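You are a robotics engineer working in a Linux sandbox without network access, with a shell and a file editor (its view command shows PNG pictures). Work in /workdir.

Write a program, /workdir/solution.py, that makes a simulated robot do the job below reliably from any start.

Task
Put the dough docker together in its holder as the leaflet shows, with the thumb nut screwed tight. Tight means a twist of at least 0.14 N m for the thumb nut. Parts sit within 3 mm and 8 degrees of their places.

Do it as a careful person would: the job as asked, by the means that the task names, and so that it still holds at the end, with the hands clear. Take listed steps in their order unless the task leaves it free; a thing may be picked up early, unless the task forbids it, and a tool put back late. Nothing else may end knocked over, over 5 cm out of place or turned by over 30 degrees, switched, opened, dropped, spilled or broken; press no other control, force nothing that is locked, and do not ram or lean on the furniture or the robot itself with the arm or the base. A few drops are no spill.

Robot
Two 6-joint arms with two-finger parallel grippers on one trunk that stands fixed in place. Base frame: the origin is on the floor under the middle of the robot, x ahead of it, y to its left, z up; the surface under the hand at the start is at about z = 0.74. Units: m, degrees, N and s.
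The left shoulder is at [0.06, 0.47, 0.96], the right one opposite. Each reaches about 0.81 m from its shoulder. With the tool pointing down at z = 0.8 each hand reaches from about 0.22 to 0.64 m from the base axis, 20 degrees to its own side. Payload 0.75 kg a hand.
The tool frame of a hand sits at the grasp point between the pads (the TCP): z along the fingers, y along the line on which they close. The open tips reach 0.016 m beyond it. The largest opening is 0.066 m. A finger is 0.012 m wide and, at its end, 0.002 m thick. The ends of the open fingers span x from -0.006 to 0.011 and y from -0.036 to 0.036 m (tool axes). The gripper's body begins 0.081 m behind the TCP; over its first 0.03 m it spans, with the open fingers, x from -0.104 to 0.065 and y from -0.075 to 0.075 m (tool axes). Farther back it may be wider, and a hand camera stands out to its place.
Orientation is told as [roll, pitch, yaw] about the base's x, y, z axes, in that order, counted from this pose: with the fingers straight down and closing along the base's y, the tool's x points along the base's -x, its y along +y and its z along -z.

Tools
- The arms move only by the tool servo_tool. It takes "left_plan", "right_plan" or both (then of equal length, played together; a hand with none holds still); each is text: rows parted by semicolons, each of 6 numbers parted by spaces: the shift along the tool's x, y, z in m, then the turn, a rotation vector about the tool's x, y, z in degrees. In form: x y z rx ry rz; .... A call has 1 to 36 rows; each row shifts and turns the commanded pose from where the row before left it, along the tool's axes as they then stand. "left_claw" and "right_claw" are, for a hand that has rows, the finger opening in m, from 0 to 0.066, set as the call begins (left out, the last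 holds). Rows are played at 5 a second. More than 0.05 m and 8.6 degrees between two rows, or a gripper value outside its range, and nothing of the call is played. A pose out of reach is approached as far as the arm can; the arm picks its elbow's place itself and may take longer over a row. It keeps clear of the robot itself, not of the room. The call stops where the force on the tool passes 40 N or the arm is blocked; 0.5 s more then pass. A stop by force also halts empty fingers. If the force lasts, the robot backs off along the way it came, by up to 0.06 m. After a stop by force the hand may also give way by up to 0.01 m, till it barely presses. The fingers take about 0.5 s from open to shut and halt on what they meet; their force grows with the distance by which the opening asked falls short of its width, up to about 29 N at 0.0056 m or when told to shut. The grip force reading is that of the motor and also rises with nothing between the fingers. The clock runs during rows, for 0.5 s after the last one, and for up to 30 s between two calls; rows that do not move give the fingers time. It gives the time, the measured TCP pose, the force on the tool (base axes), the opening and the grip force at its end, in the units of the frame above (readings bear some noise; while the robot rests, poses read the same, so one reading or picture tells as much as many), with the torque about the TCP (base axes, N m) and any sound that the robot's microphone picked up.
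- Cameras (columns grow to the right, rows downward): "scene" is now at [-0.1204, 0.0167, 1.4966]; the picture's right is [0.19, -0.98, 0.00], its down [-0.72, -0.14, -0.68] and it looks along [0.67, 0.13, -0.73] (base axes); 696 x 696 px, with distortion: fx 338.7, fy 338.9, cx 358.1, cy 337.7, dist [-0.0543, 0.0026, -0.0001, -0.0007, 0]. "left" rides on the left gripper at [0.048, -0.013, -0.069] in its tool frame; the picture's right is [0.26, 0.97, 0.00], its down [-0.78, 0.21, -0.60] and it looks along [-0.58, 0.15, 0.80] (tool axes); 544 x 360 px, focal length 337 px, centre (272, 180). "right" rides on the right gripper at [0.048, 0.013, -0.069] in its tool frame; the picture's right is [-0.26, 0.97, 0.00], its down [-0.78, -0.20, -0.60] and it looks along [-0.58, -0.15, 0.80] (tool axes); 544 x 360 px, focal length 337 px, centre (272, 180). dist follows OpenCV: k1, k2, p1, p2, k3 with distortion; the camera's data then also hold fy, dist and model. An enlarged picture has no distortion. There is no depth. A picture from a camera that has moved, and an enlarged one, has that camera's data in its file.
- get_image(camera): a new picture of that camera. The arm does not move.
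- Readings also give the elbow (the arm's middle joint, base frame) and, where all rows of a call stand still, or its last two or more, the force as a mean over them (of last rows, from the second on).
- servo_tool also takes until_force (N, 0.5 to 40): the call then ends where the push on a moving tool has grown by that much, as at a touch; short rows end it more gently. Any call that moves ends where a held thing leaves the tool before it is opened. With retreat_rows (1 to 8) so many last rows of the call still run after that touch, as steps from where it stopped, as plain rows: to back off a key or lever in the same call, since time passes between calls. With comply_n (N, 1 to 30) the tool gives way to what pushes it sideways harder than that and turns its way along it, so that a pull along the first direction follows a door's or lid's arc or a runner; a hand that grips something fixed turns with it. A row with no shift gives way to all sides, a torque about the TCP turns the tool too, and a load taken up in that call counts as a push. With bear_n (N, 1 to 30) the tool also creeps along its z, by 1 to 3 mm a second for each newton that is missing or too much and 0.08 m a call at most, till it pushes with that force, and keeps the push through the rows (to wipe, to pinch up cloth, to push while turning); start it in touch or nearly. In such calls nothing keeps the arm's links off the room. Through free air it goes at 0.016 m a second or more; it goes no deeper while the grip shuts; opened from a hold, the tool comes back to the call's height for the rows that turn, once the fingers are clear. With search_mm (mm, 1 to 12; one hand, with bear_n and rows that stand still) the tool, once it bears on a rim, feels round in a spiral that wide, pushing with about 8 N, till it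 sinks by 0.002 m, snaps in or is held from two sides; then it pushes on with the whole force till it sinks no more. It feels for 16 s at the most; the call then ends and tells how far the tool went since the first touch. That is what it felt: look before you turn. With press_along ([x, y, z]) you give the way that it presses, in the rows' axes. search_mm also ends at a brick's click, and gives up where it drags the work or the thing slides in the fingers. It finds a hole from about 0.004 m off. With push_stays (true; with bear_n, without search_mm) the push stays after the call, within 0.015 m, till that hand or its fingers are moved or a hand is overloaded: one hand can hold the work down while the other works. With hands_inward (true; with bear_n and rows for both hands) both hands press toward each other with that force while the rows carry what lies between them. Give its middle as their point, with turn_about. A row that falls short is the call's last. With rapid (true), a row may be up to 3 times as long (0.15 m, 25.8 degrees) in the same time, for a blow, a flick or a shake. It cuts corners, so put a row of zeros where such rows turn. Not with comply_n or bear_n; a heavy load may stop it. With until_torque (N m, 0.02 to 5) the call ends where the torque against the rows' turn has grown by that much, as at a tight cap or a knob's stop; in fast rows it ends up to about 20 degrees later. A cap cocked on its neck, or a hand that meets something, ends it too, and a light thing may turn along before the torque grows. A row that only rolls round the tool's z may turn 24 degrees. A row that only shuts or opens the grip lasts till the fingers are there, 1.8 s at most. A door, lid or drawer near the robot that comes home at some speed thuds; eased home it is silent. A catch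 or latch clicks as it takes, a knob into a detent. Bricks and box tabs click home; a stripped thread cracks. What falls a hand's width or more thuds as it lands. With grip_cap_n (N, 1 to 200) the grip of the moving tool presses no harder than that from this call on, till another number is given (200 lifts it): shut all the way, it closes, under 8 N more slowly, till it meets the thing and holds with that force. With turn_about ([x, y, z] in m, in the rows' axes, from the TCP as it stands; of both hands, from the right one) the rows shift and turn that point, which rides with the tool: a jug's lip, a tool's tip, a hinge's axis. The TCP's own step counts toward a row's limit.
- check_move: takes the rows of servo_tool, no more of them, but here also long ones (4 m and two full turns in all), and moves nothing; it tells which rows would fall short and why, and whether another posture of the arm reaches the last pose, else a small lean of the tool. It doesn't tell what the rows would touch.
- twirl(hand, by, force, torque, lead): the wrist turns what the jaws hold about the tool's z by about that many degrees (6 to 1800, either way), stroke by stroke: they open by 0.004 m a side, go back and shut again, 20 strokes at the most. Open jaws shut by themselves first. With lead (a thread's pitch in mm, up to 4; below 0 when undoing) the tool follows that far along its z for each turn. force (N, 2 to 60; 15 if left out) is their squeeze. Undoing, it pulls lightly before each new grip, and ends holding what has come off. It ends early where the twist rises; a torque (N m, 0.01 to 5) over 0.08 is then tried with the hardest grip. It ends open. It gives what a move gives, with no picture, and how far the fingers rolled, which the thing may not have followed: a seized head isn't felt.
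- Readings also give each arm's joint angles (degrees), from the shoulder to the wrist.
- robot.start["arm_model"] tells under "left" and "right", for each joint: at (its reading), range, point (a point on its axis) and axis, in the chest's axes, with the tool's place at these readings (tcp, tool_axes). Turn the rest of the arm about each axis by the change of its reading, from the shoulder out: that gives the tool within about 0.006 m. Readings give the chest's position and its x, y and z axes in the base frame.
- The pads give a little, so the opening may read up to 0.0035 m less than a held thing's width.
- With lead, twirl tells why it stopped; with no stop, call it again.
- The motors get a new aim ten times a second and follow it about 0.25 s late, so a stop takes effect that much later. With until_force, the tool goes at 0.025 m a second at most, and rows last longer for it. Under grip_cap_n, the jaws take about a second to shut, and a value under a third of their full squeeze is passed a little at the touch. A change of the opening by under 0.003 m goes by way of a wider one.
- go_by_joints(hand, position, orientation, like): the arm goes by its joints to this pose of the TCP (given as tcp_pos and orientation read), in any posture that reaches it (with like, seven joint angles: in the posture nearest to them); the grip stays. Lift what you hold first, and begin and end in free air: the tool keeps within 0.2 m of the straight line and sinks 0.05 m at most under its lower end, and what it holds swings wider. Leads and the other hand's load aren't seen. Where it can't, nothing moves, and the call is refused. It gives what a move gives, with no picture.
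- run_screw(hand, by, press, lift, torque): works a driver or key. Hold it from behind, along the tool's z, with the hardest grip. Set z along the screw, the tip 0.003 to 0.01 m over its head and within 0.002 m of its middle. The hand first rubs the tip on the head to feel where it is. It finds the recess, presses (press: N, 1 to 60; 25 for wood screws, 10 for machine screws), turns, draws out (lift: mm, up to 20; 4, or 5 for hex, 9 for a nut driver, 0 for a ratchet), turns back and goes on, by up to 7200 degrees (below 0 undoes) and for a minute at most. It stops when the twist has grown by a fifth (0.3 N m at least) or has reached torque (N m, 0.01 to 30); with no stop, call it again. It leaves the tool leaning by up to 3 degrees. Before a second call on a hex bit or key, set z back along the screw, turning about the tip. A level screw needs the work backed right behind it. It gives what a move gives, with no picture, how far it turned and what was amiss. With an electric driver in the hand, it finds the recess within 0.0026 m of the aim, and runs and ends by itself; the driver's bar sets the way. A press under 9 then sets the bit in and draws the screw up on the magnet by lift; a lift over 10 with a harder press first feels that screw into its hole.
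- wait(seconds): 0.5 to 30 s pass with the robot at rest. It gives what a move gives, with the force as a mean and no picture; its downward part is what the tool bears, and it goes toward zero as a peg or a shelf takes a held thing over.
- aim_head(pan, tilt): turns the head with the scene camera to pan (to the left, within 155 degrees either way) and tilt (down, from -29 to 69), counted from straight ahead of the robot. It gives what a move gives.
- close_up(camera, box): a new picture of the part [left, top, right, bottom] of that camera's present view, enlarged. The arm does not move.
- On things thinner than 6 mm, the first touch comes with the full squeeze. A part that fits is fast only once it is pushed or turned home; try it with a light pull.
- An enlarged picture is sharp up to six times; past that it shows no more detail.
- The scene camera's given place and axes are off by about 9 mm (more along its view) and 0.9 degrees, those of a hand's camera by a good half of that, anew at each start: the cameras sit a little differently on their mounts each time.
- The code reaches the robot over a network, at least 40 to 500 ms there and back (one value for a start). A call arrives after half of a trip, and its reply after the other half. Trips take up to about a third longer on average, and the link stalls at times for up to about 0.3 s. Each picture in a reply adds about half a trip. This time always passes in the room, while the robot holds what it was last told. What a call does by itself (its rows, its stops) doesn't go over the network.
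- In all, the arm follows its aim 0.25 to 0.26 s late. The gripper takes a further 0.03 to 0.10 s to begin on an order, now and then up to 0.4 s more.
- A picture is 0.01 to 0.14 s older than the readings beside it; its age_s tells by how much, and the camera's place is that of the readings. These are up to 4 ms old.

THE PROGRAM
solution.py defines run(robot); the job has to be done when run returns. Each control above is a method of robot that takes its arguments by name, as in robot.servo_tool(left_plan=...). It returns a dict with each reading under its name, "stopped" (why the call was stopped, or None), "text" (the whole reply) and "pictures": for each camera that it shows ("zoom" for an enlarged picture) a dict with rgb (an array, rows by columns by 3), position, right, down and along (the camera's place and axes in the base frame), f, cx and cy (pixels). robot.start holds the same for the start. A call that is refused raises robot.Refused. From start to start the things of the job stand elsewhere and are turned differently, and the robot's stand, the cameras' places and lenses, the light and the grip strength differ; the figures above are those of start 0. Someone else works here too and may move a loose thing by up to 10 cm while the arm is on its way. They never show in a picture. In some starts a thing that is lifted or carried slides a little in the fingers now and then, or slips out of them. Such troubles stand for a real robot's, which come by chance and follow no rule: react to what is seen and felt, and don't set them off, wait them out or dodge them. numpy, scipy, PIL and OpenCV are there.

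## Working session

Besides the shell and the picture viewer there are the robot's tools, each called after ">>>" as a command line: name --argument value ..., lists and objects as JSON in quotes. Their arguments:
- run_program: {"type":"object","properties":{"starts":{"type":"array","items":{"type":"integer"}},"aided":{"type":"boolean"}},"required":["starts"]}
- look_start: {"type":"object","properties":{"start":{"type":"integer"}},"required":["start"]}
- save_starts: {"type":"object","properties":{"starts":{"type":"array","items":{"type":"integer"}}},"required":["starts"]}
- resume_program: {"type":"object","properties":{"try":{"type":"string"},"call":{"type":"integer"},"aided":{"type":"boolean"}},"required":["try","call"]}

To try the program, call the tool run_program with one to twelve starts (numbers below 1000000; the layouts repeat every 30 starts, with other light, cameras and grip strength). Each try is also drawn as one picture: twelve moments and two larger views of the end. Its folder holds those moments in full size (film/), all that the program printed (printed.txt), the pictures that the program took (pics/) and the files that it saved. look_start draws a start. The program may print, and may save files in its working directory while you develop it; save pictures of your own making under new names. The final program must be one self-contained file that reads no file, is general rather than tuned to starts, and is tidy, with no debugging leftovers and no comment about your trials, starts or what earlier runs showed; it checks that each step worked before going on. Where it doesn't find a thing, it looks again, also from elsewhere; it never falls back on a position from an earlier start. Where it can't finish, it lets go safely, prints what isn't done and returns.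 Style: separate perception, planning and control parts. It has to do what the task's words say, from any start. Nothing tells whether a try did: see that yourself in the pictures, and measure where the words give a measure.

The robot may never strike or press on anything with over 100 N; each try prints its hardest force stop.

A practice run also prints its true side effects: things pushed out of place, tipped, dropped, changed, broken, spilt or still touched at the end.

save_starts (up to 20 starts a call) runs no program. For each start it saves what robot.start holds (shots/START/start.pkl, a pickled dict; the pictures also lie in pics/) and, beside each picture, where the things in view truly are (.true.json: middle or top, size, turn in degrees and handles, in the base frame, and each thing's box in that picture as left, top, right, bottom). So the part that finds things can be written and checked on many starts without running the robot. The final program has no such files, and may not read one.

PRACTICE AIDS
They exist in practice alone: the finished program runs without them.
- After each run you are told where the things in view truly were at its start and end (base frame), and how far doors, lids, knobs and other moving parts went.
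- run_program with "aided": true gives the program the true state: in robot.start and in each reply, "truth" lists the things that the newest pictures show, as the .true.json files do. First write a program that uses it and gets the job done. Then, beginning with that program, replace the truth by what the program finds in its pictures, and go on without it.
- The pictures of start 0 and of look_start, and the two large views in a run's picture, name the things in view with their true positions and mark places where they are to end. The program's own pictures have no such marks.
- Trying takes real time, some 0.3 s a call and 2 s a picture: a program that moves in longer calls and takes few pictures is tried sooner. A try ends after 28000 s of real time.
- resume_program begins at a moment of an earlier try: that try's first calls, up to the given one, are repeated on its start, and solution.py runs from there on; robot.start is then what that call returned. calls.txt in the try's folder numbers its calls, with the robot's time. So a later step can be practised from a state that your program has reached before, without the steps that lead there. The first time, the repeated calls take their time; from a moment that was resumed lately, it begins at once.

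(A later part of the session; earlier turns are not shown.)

```bash
cd /workdir; ls; cat dev/build.sh; cat dev/final.sh; wc -l dev/src/*.py
```

```text
__pycache__
dev
pics
runs
shots
solution.py
start0
#!/bin/bash
# build.sh "[experiment.py ...]" [RUN CALL] : dev build into solution.py
cd /workdir
cat dev/src/*.py $1 dev/harness.py > solution.py
if [ -n "$2" ]; then echo "RESUME = ('$2', $3)" >> solution.py; else echo "RESUME = None" >> solution.py; fi
python3 -m py_compile solution.py
#!/bin/bash
# final.sh : clean build into solution.py
cd /workdir
cat dev/src/*.py | grep -v '#DEV$' > solution.py
python3 -m py_compile solution.py && ! grep -n 'note(\|show(\| mm(\| dg(\|DEV' solution.py
wc -l solution.py
   323 dev/src/10_geometry.py
   241 dev/src/20_outline.py
   117 dev/src/22_shapes.py
   189 dev/src/24_cameras.py
   148 dev/src/26_survey.py
   358 dev/src/40_planning.py
   142 dev/src/42_strategy.py
   200 dev/src/50_control.py
   328 dev/src/52_hand.py
   123 dev/src/53_nut.py
   149 dev/src/54_survey.py
   137 dev/src/60_job.py
  2455 total
```

```bash
cd /workdir; cat dev/harness.py; dev/build.sh ""; ls runs | tail -5
```

```text
# ---- DEV HARNESS ----
import pickle, glob, os, time as _time
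np.set_printoptions(precision=4, suppress=True, linewidth=200)
cv2.setNumThreads(1)
_T = {"n": 0, "t": 0.0, "out": None, "truth": [], "arms": {}, "cmd": {}}
def note(*a):
    f = _T["out"] or open("trace.txt", "a")
    print(f"[{_T['n']:4d} {_T['t']:6.1f}]", *a, file=f, flush=True)
def mm(v): return np.round(np.asarray(v) / MM, 1)
def dg(v): return np.round(np.asarray(v) / DEG, 1)
def show(*a, **k): pass
_arm_init = Arm.__init__
def _registered(self, link, hand):
    _arm_init(self, link, hand); _T["arms"][hand] = self
Arm.__init__ = _registered
def _records(run_dir):
    f = open(run_dir + "/replies.pkl", "rb")
    while True:
        try: yield pickle.load(f)
        except EOFError: return
def _decoded(r):
    return {**r, "pictures": {c: {**p, "rgb": cv2.imdecode(p["rgb"], 1)} for c, p in r["pictures"].items()}}
def _track(name, k, r):
    """Follow the recorded command, so that changed code resumes with the true one."""
    def pose(p, o): return Pose(vec(*p), Rotation.from_euler("xyz", o, degrees=True).as_matrix() @ TOOL_DOWN)
    for h, arm in _T["arms"].items():
        if name == "go_by_joints" and k["hand"] == h: _T["cmd"][h] = pose(k["position"], k["orientation"])
        elif name == "servo_tool" and h + "_plan" in k and h in _T["cmd"]:
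            for row in k[h + "_plan"].split(";"):
                x = np.array(row.split(), float); _T["cmd"][h] = _T["cmd"][h] @ Pose(x[:3].round(4), turn(x[3:].round(2) * DEG))
            if r["stopped"] or "out of reach" in r["text"]: _T["cmd"][h] = pose(r[h + "_tcp_pos"], r[h + "_orientation"])
        else: continue
        arm.command, arm.aim = arm.kinematics.inverse(_T["cmd"][h]), _T["cmd"][h]
class Recorder:
    def __init__(s, robot):
        s.robot, s.start, s.Refused = robot, robot.start, robot.Refused
        s.f = open("replies.pkl", "wb"); s.upto = 0
        if RESUME:
            s.old = _records(sorted(glob.glob("/workdir/runs/%s*" % RESUME[0]))[0]); s.upto = RESUME[1]
            s.start = _decoded(next(s.old)[2]); s.old_names = [e[0] for e in _records(sorted(glob.glob("/workdir/runs/%s*" % RESUME[0]))[0])][1:]
        s.keep("start", {}, s.start)
    def keep(s, name, args, r):
        e = dict(r); e["pictures"] = {c: {**p, "rgb": cv2.imencode(".png", np.asarray(p["rgb"]))[1]} for c, p in r.get("pictures", {}).items()}
        pickle.dump((name, args, e), s.f); s.f.flush()
        if r.get("truth"): _T["truth"] = r["truth"]
    def __getattr__(s, name):
        def call(**k):
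            _T["n"] += 1
            if _T["n"] <= s.upto:
                e = next(s.old); assert e[0] == name, ("DIVERGED", _T["n"], e[0], name)
                if isinstance(e[2], str):
                    pickle.dump(e, s.f); raise s.Refused(e[2])
                r, k = _decoded(e[2]), e[1]; _track(name, k, r)
            else:
                try: r = getattr(s.robot, name)(**k)
                except s.Refused as x:
                    pickle.dump((name, k, "refused: %s" % x), s.f); note("REFUSED", name, x); raise
            _T["t"] = r.get("time", _T["t"]); s.keep(name, k, r)
            for l in r["text"].split("\n"):
                if l.startswith("heard"): note(l)
            if name == "close_up" and r.get("truth") and "nut" in _T.get("watch", "nut"):
                for t in r["truth"]:
                    if t["name"] == "thumb nut" and t["centre"][2] > 0.85: note("      true nut", t["centre"], t["yaw"], t["tilt"], {k: v for k, v in t.items() if k not in ("name", "centre", "yaw", "tilt", "size", "box", "foot_top_z")})
            return r
        return call
_run = run
def run(robot):
    _run(Recorder(robot))

Job.MOST_TROUBLES = 5
023_start7
024_start34
024_start44
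024_start45
024_start62
```

```bash
cd /workdir; cat dev/src/60_job.py dev/src/53_nut.py
```

```text
# ======================================================================================
# The job
# ======================================================================================

class Job:
    """Takes one step after another, and looks over the table anew whenever one has not worked out."""

    MOST_TROUBLES = 8

    def __init__(self, robot):
        self.link = Link(robot)
        self.world = World()
        self.hands = {name: Hand(self.link, name, self.world) for name in HANDS}
        self.surveyor = Surveyor(self.link, self.world, self.hands)
        self.strategy = Strategy(self.world, {name: hand.planner for name, hand in self.hands.items()})
        self.last_hand = self.driver = None
        self.prepared = self.tight = False
        self.setbacks = (Trouble, robot.Refused)

    def hand(self, name):
        self.last_hand = name
        return self.surveyor.work(self.hands[name])

    def prepare(self):
        """Park the arms, and find each camera's place on its hand against a plain background."""
        for hand in self.hands.values():
            hand.arm.synchronise()
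            calibrated = hand.camera.calibrate()
            hand.park()
            if not calibrated and not hand.camera.calibrate():
                raise Trouble(f"the {hand.name} camera does not show the fingers")
        self.prepared = True

    def step(self):
        for part in self.world.parts:
            move = self.strategy.tidying(part)
            note("tidy", part.kind.name, mm(part.pose.p), type(move).__name__, round(move.cost, 1), mm(move.shift if isinstance(move, Drag) else move.spot)) if move else None  #DEV
            if isinstance(move, Drag):
                return self.hand(move.hand).drag(part, move)
            if isinstance(move, Relay):
                self.hand(move.grasp.hand).take(part, move.grasp)
                return self.hand(move.grasp.hand).put_down(move.spot, move.placing)
        transfer = self.strategy.next_transfer(self.last_hand)
        if transfer is None:
            self.world.parts = [part for part in self.world.parts if part.kind is not ASSEMBLY[self.world.count]]
            raise Trouble(f"there is no {ASSEMBLY[self.world.count].name} to be had")
        hand, station, kind = self.hand(transfer.grasp.hand), transfer.station, transfer.part.kind
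        note("=== part", self.world.count, kind.name, mm(transfer.part.pose.p), hand.name, "heading", dg(transfer.grasp.heading), "tilt", dg(station.tilt), "station", dg(station.heading), dg(station.stroke), "cost", round(transfer.cost, 1))  #DEV
        headings = NutDriver.headings_of(station) if kind is NUT else [station.heading]
        tips = [hand.sight_axle(kind, heading, station.tilt) for heading in headings]
        if self.world.confirmed < self.world.count:
            return self.surveyor.count_stack(self.world.count)
        hand.take(transfer.part, transfer.grasp)
        if kind is NUT:
            self.driver = NutDriver(hand, station, tips)
            self.driver.start()
        else:
            hand.thread(tips[0], station)

    def empty_hands(self):
        """Put down what a hand still holds. What it has lost over the axle may have slid down it."""
        world = self.world
        for hand in self.hands.values():
            if hand.load is None:
                continue
            part = Part(hand.load.kind, hand.arm.pose @ hand.load.pose)
            if hand.still_holds():
                relay = self.strategy.relay_with(part, replace(hand.grasp, cost=0))
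                if relay is None:
                    raise Trouble(f"there is no place to put the {part.kind.name} down")
                hand.put_down(relay.spot, relay.placing)
            else:
                hand.load = None
                if part.kind is not NUT and norm((part.pose.p - world.tip)[:2]) < 30 * MM:
                    self.surveyor.count_stack(world.count + 1)

    def advance(self):
        if not self.prepared:
            return self.prepare()
        if self.world.count == len(ASSEMBLY):
            self.driver.screw()
            self.tight = True
            return
        self.empty_hands()
        if not self.world.complete:
            self.surveyor.survey()
        self.step()

    def do(self):
        """Work till the nut is tight, or till one step has failed too often."""
        troubles, reached = 0, 0
        while not self.tight:
            try:
                self.advance()
            except self.setbacks as trouble:
                note("TROUBLE", trouble)  #DEV
                print(f"Setback with {self.world.count} parts on: {trouble}.")
                troubles = troubles + 1 if self.world.count <= reached else 1
                reached = max(reached, self.world.count)
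                if troubles == self.MOST_TROUBLES:
                    raise

    def straighten(self):
        """Have a hand that saw the bare axle set the frame upright again."""
        hands = [hand for hand in self.hands.values() if hand.first_sight]
        with suppress(*self.setbacks):
            self.hands[self.last_hand].leave_nut()
            self.hand(min(hands, key=lambda hand: hand.first_sight[0].cost).name).straighten()

    def withdraw(self):
        """Put down whatever is held and take both hands clear of the work."""
        with suppress(*self.setbacks):
            if self.world.count == len(ASSEMBLY):
                self.hands[self.last_hand].leave_nut()
            self.empty_hands()
        for hand in self.hands.values():
            for _ in range(3):
                with suppress(*self.setbacks):
                    hand.park()

    def remainder(self):
        """What is still to do, in words."""
        left = [kind.name for kind in ASSEMBLY[self.world.count:]]
        return (f"put on the {', '.join(left)}; " if left else "") + "tighten the thumb nut"


def run(robot):
    job = Job(robot)
    try:
        job.do()
        job.straighten()
        print("Done: the docker is put together and its thumb nut is tight.")
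    except job.setbacks as trouble:
        print(f"Not done, as {trouble}. Still to do: {job.remainder()}.")
    job.withdraw()


# ---- Screwing the nut on ---------------------------------------------------------------------

@dataclass(frozen=True)
class Pace:
    """How to turn the nut: the grip, the turn in a row, the rows between two readings and the twist at which to stop."""
    grip: float
    row_turn: float
    rows: int
    twist: float


RUNNING = Pace(16.0, 6 * DEG, 8, 0.18)
NEARING = Pace(16.0, 6 * DEG, 2, 0.18)
TIGHTENING = Pace(24.0, 3 * DEG, 1, 0.28)


class NutDriver:
    """Turns the nut stroke by stroke. The hand may lean, so it swings around the axle rather than rolling."""

    OVERLAP = 12 * DEG

    def __init__(self, hand, station, tips):
        self.hand, self.station = hand, station
        self.headings, self.tips = self.headings_of(station), tips
        self.heading, self.depth, self.yaw, self.turns = station.heading, 0.0, 0.0, 0.0

    @staticmethod
    def headings_of(station):
        """The tip is to be sighted from all along the stroke, as the readings' errors change along it."""
        return np.linspace(station.heading - station.stroke, station.heading, int(station.stroke / (50 * DEG)) + 2)

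    def foot(self, heading, depth):
        """The pose of the nut's foot, so far below the tip, for the hand at that heading."""
        values = [np.interp(heading, self.headings, column) for column in np.array([(*t.p, *t.axis) for t in self.tips]).T]
        return Pose(values[:3] - depth * UP, turn_between(UP, unit(vec(*values[3:]))))

    def pose(self, heading, depth):
        foot, axes = self.foot(heading, depth), tool_axes(heading, self.station.tilt)
        if self.hand.load:
            return self.hand.holding(foot, axes)
        return grasp_pose(NUT, foot.p + NUT.height / 2 * foot.axis, levelled(axes, foot.axis))

    def arc(self, heading, depth, row_turn):
        """Joint angles, row by row, for swinging the hand to that heading."""
        headings = np.linspace(self.heading, heading, int(abs(heading - self.heading) / row_turn) + 2)
        return [self.hand.arm.kinematics.inverse(self.hand.planner.within_reach(self.pose(h, depth))) for h in headings]

    def start(self):
        """Set the nut in the hand on the tip."""
        hand = self.hand
        hand.set_on_tip(self.foot(self.station.heading, 0), self.station)
        self.yaw, self.depth = (hand.arm.pose @ hand.load.pose).yaw, AXLE_CONE
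        hand.world.count += 1

    def stroke(self, pace):
        """Turn the nut till the stroke ends or the twist has risen, and let it go; give the last twist."""
        arm = self.hand.arm
        press = 2 * MM if self.depth < THREAD_END / 2 else 0.5 * MM
        commands = arm.commands_for(self.arc(self.headings[0], self.depth + press, pace.row_turn))
        try:
            for first in range(0, len(commands), pace.rows):
                before = arm.pose
                arm.play(commands[first:first + pace.rows])
                turned = (arm.pose @ before.inverse()).yaw
                self.heading, self.yaw, self.turns = self.heading + turned, self.yaw + turned, self.turns - turned / (2 * np.pi)
                self.depth = min(self.depth - turned / (2 * np.pi) * THREAD_PITCH, THREAD_END)
                note("   turn", dg(turned), "F", arm.reading("force"), "T", arm.reading("torque"), "w", mm(arm.opening), "lag", dg(arm.command - arm.joints))  #DEV
                if arm.twist > pace.twist:
                    break
            return arm.twist
        finally:
            self.hand.let_go()

    def expected(self):
        foot = self.foot(self.heading, self.depth)
        return Part(NUT, Pose(foot.p + NUT.height / 2 * foot.axis, foot.R @ rot_z(self.yaw)))

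    def look(self):
        """The nut as seen between the open fingers, or None."""
        guess = self.expected()
        seen = self.hand.see(guess, 5 * MM) or self.hand.see(guess, 9 * MM, yaw_known=False)
        if seen is None or norm(seen.pose.p - guess.pose.p) > 9 * MM:
            return None
        self.depth = min(self.depth + 0.4 * (guess.pose.p - seen.pose.p)[2], THREAD_END)
        note("   nut depth", mm(self.depth), "slip", dg(wrap(seen.pose.yaw - self.yaw, NUT.period)))  #DEV
        self.yaw += wrap(seen.pose.yaw - self.yaw, NUT.period)
        pose = self.expected().pose
        return Part(NUT, Pose(vec(*seen.pose.p[:2], pose.p[2]), pose.R))

    def regrip(self, force):
        """Go back and take the nut anew, with each pad across two lobes."""
        hand, last = self.hand, self.station.heading + self.OVERLAP
        heading = last - (last - self.yaw - NUT.period / 2) % NUT.period
        hand.arm.follow(self.arc(heading, self.depth, 7.5 * DEG), rest=1)
        self.heading = heading
        seen = self.look()
        nut = seen or self.expected()
        at = grasp_pose(NUT, nut.pose.p, levelled(tool_axes(heading, self.station.tilt), nut.pose.axis))
        if not any(norm(hand.settle(at, 1.5 * MM)) < 3.5 * MM for _ in range(3)):
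            raise Trouble("the fingers don't get round the thumb nut")
        try:
            hand.close_on(nut, force)
        except Trouble:
            if seen is None:
                hand.world.count -= 1
            raise

    def screw(self):
        """Run the nut down to the thread's end; then, with a new and harder grip, tighten it."""
        pace = RUNNING
        for _ in range(int(2 * THREAD_END / THREAD_PITCH * 2 * np.pi / self.station.stroke)):
            if not self.hand.load:
                self.regrip(pace.grip)
            twist = self.stroke(pace)
            near_end = max(self.depth, AXLE_CONE + self.turns * THREAD_PITCH) > THREAD_END - 2 * MM
            if pace is TIGHTENING and twist > pace.twist:
                if not near_end:
                    raise Trouble("the nut jams before the thread's end")
                return
            pace = TIGHTENING if twist > RUNNING.twist else NEARING if near_end else RUNNING
        raise Trouble("the nut does not get tight")
```

```bash
cd /workdir; cat dev/src/52_hand.py
```

```text
# ---- What a hand can do ------------------------------------------------------------------

GRIP_FORCE = 12.0
HUB_GRIP_FORCE = 20.0


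class Hand:
    """An arm with its camera and its planner. `load` is the part in its fingers, posed in the tool's frame."""

    def __init__(self, link, name, world):
        self.name, self.world = name, world
        self.arm = Arm(link, name)
        self.camera = HandCamera(link, self.arm)
        self.planner = Planner(name, self.arm.kinematics, self.camera.mount)
        self.resting = vec(25 if name == "left" else -25, 0, 92, 0, 80, 0) * DEG
        self.load = self.grasp = None
        self.tip_place = self.tip_axes = self.first_sight = None

    def travel_joints(self, goal, opening=None, without=None):
        spheres = hand_spheres(max(self.arm.opening, opening or 0))
        if self.load:
            spheres = np.vstack([spheres, load_spheres(self.load)])
        way = self.planner.route(self.arm.joints, goal, spheres, self.world.solids(without))
        if way is None:
            raise Trouble(f"the {self.name} arm has no clear way")
        self.arm.go_through(way, opening=opening, rest=1)

    def travel(self, pose, opening=None, without=None):
        self.travel_joints(self.arm.kinematics.inverse(self.planner.within_reach(pose)), opening, without)

    def go(self, pose, speed=0.1, **options):
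        self.arm.go_straight(self.planner.within_reach(pose), speed, **options)

    def settle(self, pose, tolerance, point=FINGER_END, **options):
        return self.arm.settle(self.planner.within_reach(pose), tolerance, point, **options)

    def park(self):
        if np.abs(self.arm.joints - self.resting).max() > 5 * DEG:
            self.travel_joints(self.resting, None if self.load else FULL_OPENING)

    def see(self, part, doubt, yaw_known=True):
        """The part as the camera finds it near its supposed pose, or None."""
        seen = self.camera.locate(part.kind, part.pose, doubt, yaw_known)
        return seen and Part(part.kind, Pose(self.camera.trued(seen.p, seen.axis), seen.R))

    def find(self, part):
        """The part as seen from above it. If it lies elsewhere, the world is told where, or that it is gone."""
        seen = self.see(part, 16 * MM, yaw_known=False)
        if seen and norm((seen.pose.p - part.pose.p)[:2]) < 18 * MM:
            return seen
        self.world.parts.remove(part)
        others = [other for other in distinct(spot_parts(self.camera.whole(), self.world.fixtures())) if other.kind is part.kind]
        others.sort(key=lambda other: norm(other.pose.p - part.pose.p))
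        self.world.enter([seen.on_table(), *others] if seen else others, 35 * MM)
        raise Trouble(f"a {part.kind.name} is not where it was")

    def see_closely(self, part):
        seen = self.see(part, 5 * MM) or self.see(part, 12 * MM, yaw_known=False)
        if seen is None:
            raise Trouble(f"the {part.kind.name} can't be made out from close by")
        return seen

    def take(self, part, grasp):
        """Take a part from the table and lift it."""
        kind, rise = part.kind, near_rise(part.kind) * UP
        self.planner.failures.append((part.pose.p, grasp.heading))
        hover = grasp_pose(kind, part.pose.p, tool_axes(grasp.heading, grasp.tilt)).shifted(rise + grasp.back)
        self.travel(hover, self.planner.widest_opening(hover, grasp_opening(kind), self.world.solids(part)), part)
        seen = self.find(part)
        if kind is WHEEL:
            grasp = self.planner.squared(Part(kind, Pose(part.pose.p, seen.pose.R)), grasp, self.world.solids(part))
            note("   squared", dg(grasp.heading), dg(wrap(grasp.heading - seen.pose.yaw - 15 * DEG, WHEEL.period)))  #DEV
        axes, upright = tool_axes(grasp.heading, grasp.tilt), seen.pose.axis
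        at = grasp_pose(kind, seen.pose.p, levelled(axes, upright))
        try:
            for _ in range(3):
                self.settle(at.shifted(rise), 2.5 * MM, opening=grasp_opening(kind))
                seen = self.see_closely(seen)
                upright = unit(upright + seen.pose.axis)
                at = grasp_pose(kind, seen.pose.p, levelled(axes, upright))
                if self.reach_pins(at) if kind is WHEEL else self.reach_down(at):
                    break
            else:
                raise Trouble(f"the fingers don't get down to the {kind.name}")
            self.close_on(Part(kind, Pose(seen.pose.p, turn_between(seen.pose.axis, upright) @ seen.pose.R)),
                          HUB_GRIP_FORCE if kind is WHEEL else GRIP_FORCE)
            self.grasp = grasp
            self.world.parts.remove(part)
            self.planner.failures.pop()
        finally:
            self.go(at.shifted(rise), 0.06)
            self.go(at.shifted(rise + grasp.back))

    def reach_down(self, pose):
        """Lower the open fingers to the pose, or till they just touch the table; tell whether they are there."""
        miss = self.settle(pose, 1 * MM)
        if self.arm.push > TOUCHING - 2:
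            self.go(pose.shifted((miss[2] + 0.8 * MM) * UP), 0.03, rest=1)
            miss = self.arm.pose.p - pose.p
            note("   eased", mm(miss), self.arm.reading("force"))  #DEV
        return norm(miss[:2]) < 3 * MM and miss[2] < 5.5 * MM

    def reach_pins(self, pose):
        """Lower the open fingers till they rest between a wheel's pins; tell whether they are there."""
        miss = self.settle(pose, 1 * MM)
        for depth in np.arange(1.5, 4.6, 1.5) * MM:
            if self.arm.push > TOUCHING - 2:
                break
            self.go(pose.shifted(-depth * UP), 0.03, rest=1)
            miss = self.arm.pose.p - pose.p
            note("   deeper", mm(depth), mm(miss), self.arm.reading("force"))  #DEV
        return norm(miss[:2]) < 3 * MM and miss[2] < 3.5 * MM

    def close_on(self, part, force):
        """Shut the fingers on a part that lies between them."""
        self.arm.grip(0, force, rest=5)
        note("   grip", part.kind.name, mm(self.arm.opening), self.arm.reading("gripper_force"), self.arm.reading("force"))  #DEV
        if not self.holds(part.kind):
            self.arm.grip(grasp_opening(part.kind))
            raise Trouble(f"the fingers have not got the {part.kind.name}")
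        held = self.arm.pose.inverse() @ part.pose
        self.load = Part(part.kind, Pose(held.p * vec(1, 0, 1), turn_between(held.axis, unit(held.axis * vec(1, 0, 1))) @ held.R))

    def holds(self, kind):
        return abs(self.arm.opening - kind.grip_width) < 4.5 * MM

    def still_holds(self):
        """Give the fingers time to shut, and tell whether the load is still between them."""
        self.arm.grip(0)
        return self.holds(self.load.kind)

    def check_load(self):
        """See how the part sits in the fingers now."""
        kind, tool = self.load.kind, self.arm.pose
        expected = tool @ self.load.pose
        for doubt in (4 * MM, 12 * MM) if self.holds(kind) else ():
            seen = self.camera.locate(kind, expected, doubt, yaw_known=False)
            if seen and angle_between(seen.axis, expected.axis) < 15 * DEG:
                self.load = Part(kind, tool.inverse() @ seen)
                return
        raise Trouble(f"the {kind.name} has slipped")

    def let_go(self):
        self.arm.grip(min(grasp_opening(self.load.kind) + 4 * MM, FULL_OPENING), rest=3)
        self.load = None

    def holding(self, foot, axes):
        """The tool's pose, turned about as `axes`, that stands the load on that point and along its axis."""
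        axes = turn_between(axes @ self.load.pose.axis, foot.axis) @ axes
        return Pose(foot.p - axes @ self.load.foot, axes)

    def put_down(self, spot, placing):
        """Stand the load on the table."""
        kind = self.load.kind
        at = self.holding(Pose(vec(*spot[:2], TABLE_Z)), tool_axes(placing.heading, placing.tilt))
        rise = near_rise(kind) * UP
        self.travel(at.shifted(rise + placing.back))
        if not self.holds(kind):
            raise Trouble(f"the {kind.name} has slipped")
        self.go(at.shifted(rise))
        for height in np.arange(6, -13, -2.5) * MM:
            self.go(at.shifted(height * UP), 0.03, rest=1)
            note("   lower", mm(height), mm(self.arm.pose.p - at.p), self.arm.reading("force"))  #DEV
            if self.arm.push > TOUCHING - 2 and self.arm.pose.p[2] > at.p[2] + height + MM:
                break
        placed, here = self.arm.pose @ self.load.pose, self.arm.pose
        self.go(here.shifted(1 * MM * UP), 0.03, rest=1)
        self.let_go()
        self.go(here.shifted(rise), 0.06, rest=1)
        self.note_place(Part(kind, placed), 8 * MM, here.shifted(rise + placing.back))

    def note_place(self, part, doubt, retreat):
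        """Tell the world where a part has come to lie, and draw back from it."""
        seen = self.see(part, doubt, yaw_known=False)
        self.go(retreat)
        if seen is None:
            raise Trouble(f"the {part.kind.name} is not where it was left")
        self.world.parts.append(seen.on_table())

    def drag(self, part, drag):
        """Move a part along the table with one fingertip."""
        rise, press = touch_rise(part.kind) * UP, (2 if part.kind is NUT else 6) * MM * UP
        self.planner.failures.append((part.pose.p, drag.heading))
        self.travel(drag.pose(part).shifted(rise + drag.back), FULL_OPENING, part)
        seen = self.find(part)
        at = drag.pose(seen)
        try:
            self.settle(at.shifted(rise), 1.5 * MM, drag.corner)
            seen = self.see_closely(seen)
            at = drag.pose(seen)
            self.settle(at.shifted(1 * MM * UP), 1 * MM, drag.corner)
        except Trouble:
            self.go(at.shifted(rise))
            self.go(at.shifted(rise + drag.back))
            raise
        self.world.parts.remove(part)
        end = at.shifted(drag.shift + 0.3 * norm(drag.lead[:2]) * unit(drag.shift))
        try:
            self.go(end.shifted(-press), 0.03, via=[self.planner.within_reach(at.shifted(-press))], rest=1)
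            note("   dragged", mm(self.arm.pose.p - at.p - drag.shift), self.arm.reading("force"))  #DEV
        finally:
            end = self.arm.pose
            self.go(end.shifted(1.5 * rise), 0.04, rest=1)
        self.note_place(Part(part.kind, seen.pose.shifted(drag.shift)), 16 * MM, end.shifted(HOVER / 2 * UP))
        self.planner.failures.pop()

    def stand_at(self, pose):
        """Bring the open hand to a pose over the axle."""
        turning = np.abs(self.arm.kinematics.inverse(pose) - self.arm.joints).max()
        if norm(self.arm.pose.p - pose.p) > 60 * MM or turning > 70 * DEG:
            self.travel(pose.shifted(15 * MM * UP), FULL_OPENING)
        self.go(pose, opening=FULL_OPENING, rest=1)

    def sight_axle(self, kind, heading, tilt):
        """Find the axle's tip with the empty hand standing as it will with the part; at need, first from farther off."""
        world, axes = self.world, tool_axes(heading, tilt)
        guess, afar = (world.tip, True) if self.tip_place is None else (self.tip_place, False)
        self.planner.failures.append((world.tip, heading))
        for _ in range(5):
            stand = grasp_pose(kind, guess + (kind.height / 2 + 6 * MM) * UP, axes)
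            self.stand_at(stand.shifted(afar * 40 * MM * unit((stand @ self.camera.mount).p - guess)))
            tip = self.camera.locate_axle(guess, (30 if afar else 12) * MM, world.count)
            if tip is None and afar:
                break
            if tip and not afar and norm(tip.p - guess) < 5 * MM:
                self.planner.failures.pop()
                return self.check_stack(tip)
            guess, afar = (tip.p, False) if tip else (guess, True)
        self.tip_place = None
        raise Trouble("the axle's tip can't be made out")

    def check_stack(self, tip):
        """See whether the latest part has gone all the way down; give the tip's pose as the readings will have it."""
        refined = self.camera.locate_stack(tip, self.world.count) if self.world.count else None
        if refined:
            tip, self.world.confirmed = refined, self.world.count
        if refined or not self.world.count:
            self.tip_axes = tip.R
        elif self.tip_axes is not None:
            tip = Pose(tip.p, self.tip_axes)
        self.tip_place = self.camera.trued(tip.p, tip.axis)
        note("   axle", mm(self.tip_place), dg(tip.axis[:2]), "q", dg(self.arm.joints))  #DEV
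        return Pose(self.tip_place, tip.R)

    def under(self, tip):
        """How far under the tip the load's foot is, and how far beside the axle."""
        off = self.arm.pose.out(self.load.foot) - tip.p
        return -off[2], norm(off[:2])

    def sink(self, tip, seat, depth):
        """Lower the load step by step till it is so far under the tip or is held up."""
        for _ in range(5):
            self.go(seat.shifted(-min(max(self.under(tip)[0], 0) + 7 * MM, depth) * UP), 0.025, rest=1)
            note("   on tip", mm(self.arm.pose.out(self.load.foot) - tip.p), self.arm.reading("force"))  #DEV
            if self.under(tip)[0] > depth - 2 * MM or self.arm.push > TOUCHING:
                return

    def is_on_axle(self, tip):
        """Whether the load is on the axle. One that has missed it is held up, or else gives way in the fingers."""
        if self.load.kind is NUT:
            return self.under(tip)[1] < 1.8 * MM
        if self.under(tip)[0] > 7 * MM:
            self.check_load()
        depth, beside = self.under(tip)
        note("   on axle", mm(depth), mm(beside))  #DEV
        return depth > 7 * MM and beside < 5 * MM

    def set_on_tip(self, tip, station):
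        """Bring the load over the axle and start it on the tip; give the pose at which it meets the tip."""
        kind, axes = self.load.kind, tool_axes(station.heading, station.tilt)
        self.travel(self.holding(tip, axes).shifted(25 * MM * UP))
        for _ in range(3):
            self.check_load()
            seat = self.holding(tip, axes)
            with suppress(Trouble):
                self.settle(seat.shifted(6.5 * MM * UP), 1 * MM, self.load.foot, slack=2.5 * MM)
                self.sink(tip, seat, (4.5 if kind is NUT else 12) * MM)
                if self.is_on_axle(tip):
                    return seat
            self.go(seat.shifted(25 * MM * UP), 0.05, rest=1)
        self.planner.failures.append((self.world.tip, station.heading))
        raise Trouble(f"the {kind.name} does not go on the axle")

    def thread(self, tip, station):
        """Slide the load down the axle and let it go; a wheel is turned on the way so that its pins come into line."""
        world, kind = self.world, self.load.kind
        seat = self.set_on_tip(tip, station)
        if kind is WHEEL:
            note("   pins off", dg(wrap(world.holder.yaw - (seat @ self.load.pose).yaw, kind.period)))  #DEV
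            seat = seat.turned(rot_z(wrap(world.holder.yaw - (seat @ self.load.pose).yaw, kind.period)), tip.p)
        room = AXLE_TOP - stack_height(world.count) - 3 * MM
        try:
            depth = self.planner.guided_depth(seat.shifted(world.tip - tip.p), room, world.fixtures())
            self.go(seat.shifted(-depth * UP), 0.05)
            note("   down", mm(self.arm.pose.p - seat.p), self.arm.reading("force"), mm(self.arm.opening))  #DEV
        finally:
            self.let_go()
            world.count += 1
            self.go(seat.shifted(6 * MM * UP), 0.08)

    def straighten(self):
        """The frame has play in its holder. Draw it upright by the nut, to where the bare tip was first seen."""
        station, tip = self.first_sight
        home = Part(NUT, tip.shifted((NUT.height / 2 - THREAD_END) * UP))
        at = grasp_pose(NUT, home.pose.p, tool_axes(station.heading, station.tilt))
        self.stand_at(at.shifted(12 * MM * UP))
        for _ in range(4):
            nut = self.see(home, 7 * MM, yaw_known=False)
            note("   lean", nut and mm(nut.pose.p - home.pose.p))  #DEV
            if nut is None or norm((nut.pose.p - home.pose.p)[:2]) < 1.3 * MM:
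                return
            self.settle(at.shifted((nut.pose.p - home.pose.p) * LEVEL), 1.5 * MM, opening=grasp_opening(NUT), slack=2 * MM)
            self.close_on(nut, GRIP_FORCE)
            shift = (home.pose.p - self.arm.pose.out(self.load.pose.p)) * LEVEL
            self.settle(self.arm.pose.shifted(shift), 0.8 * MM, self.load.pose.p, slack=2 * MM)
            self.let_go()

    def leave_nut(self):
        if self.load:
            self.let_go()
        self.go(self.arm.pose.shifted(20 * MM * UP), 0.06)


def levelled(axes, upright):
    """Tool axes that stand to a seen upright direction as the given ones do to the vertical."""
    return turn_between(UP, upright) @ axes
```

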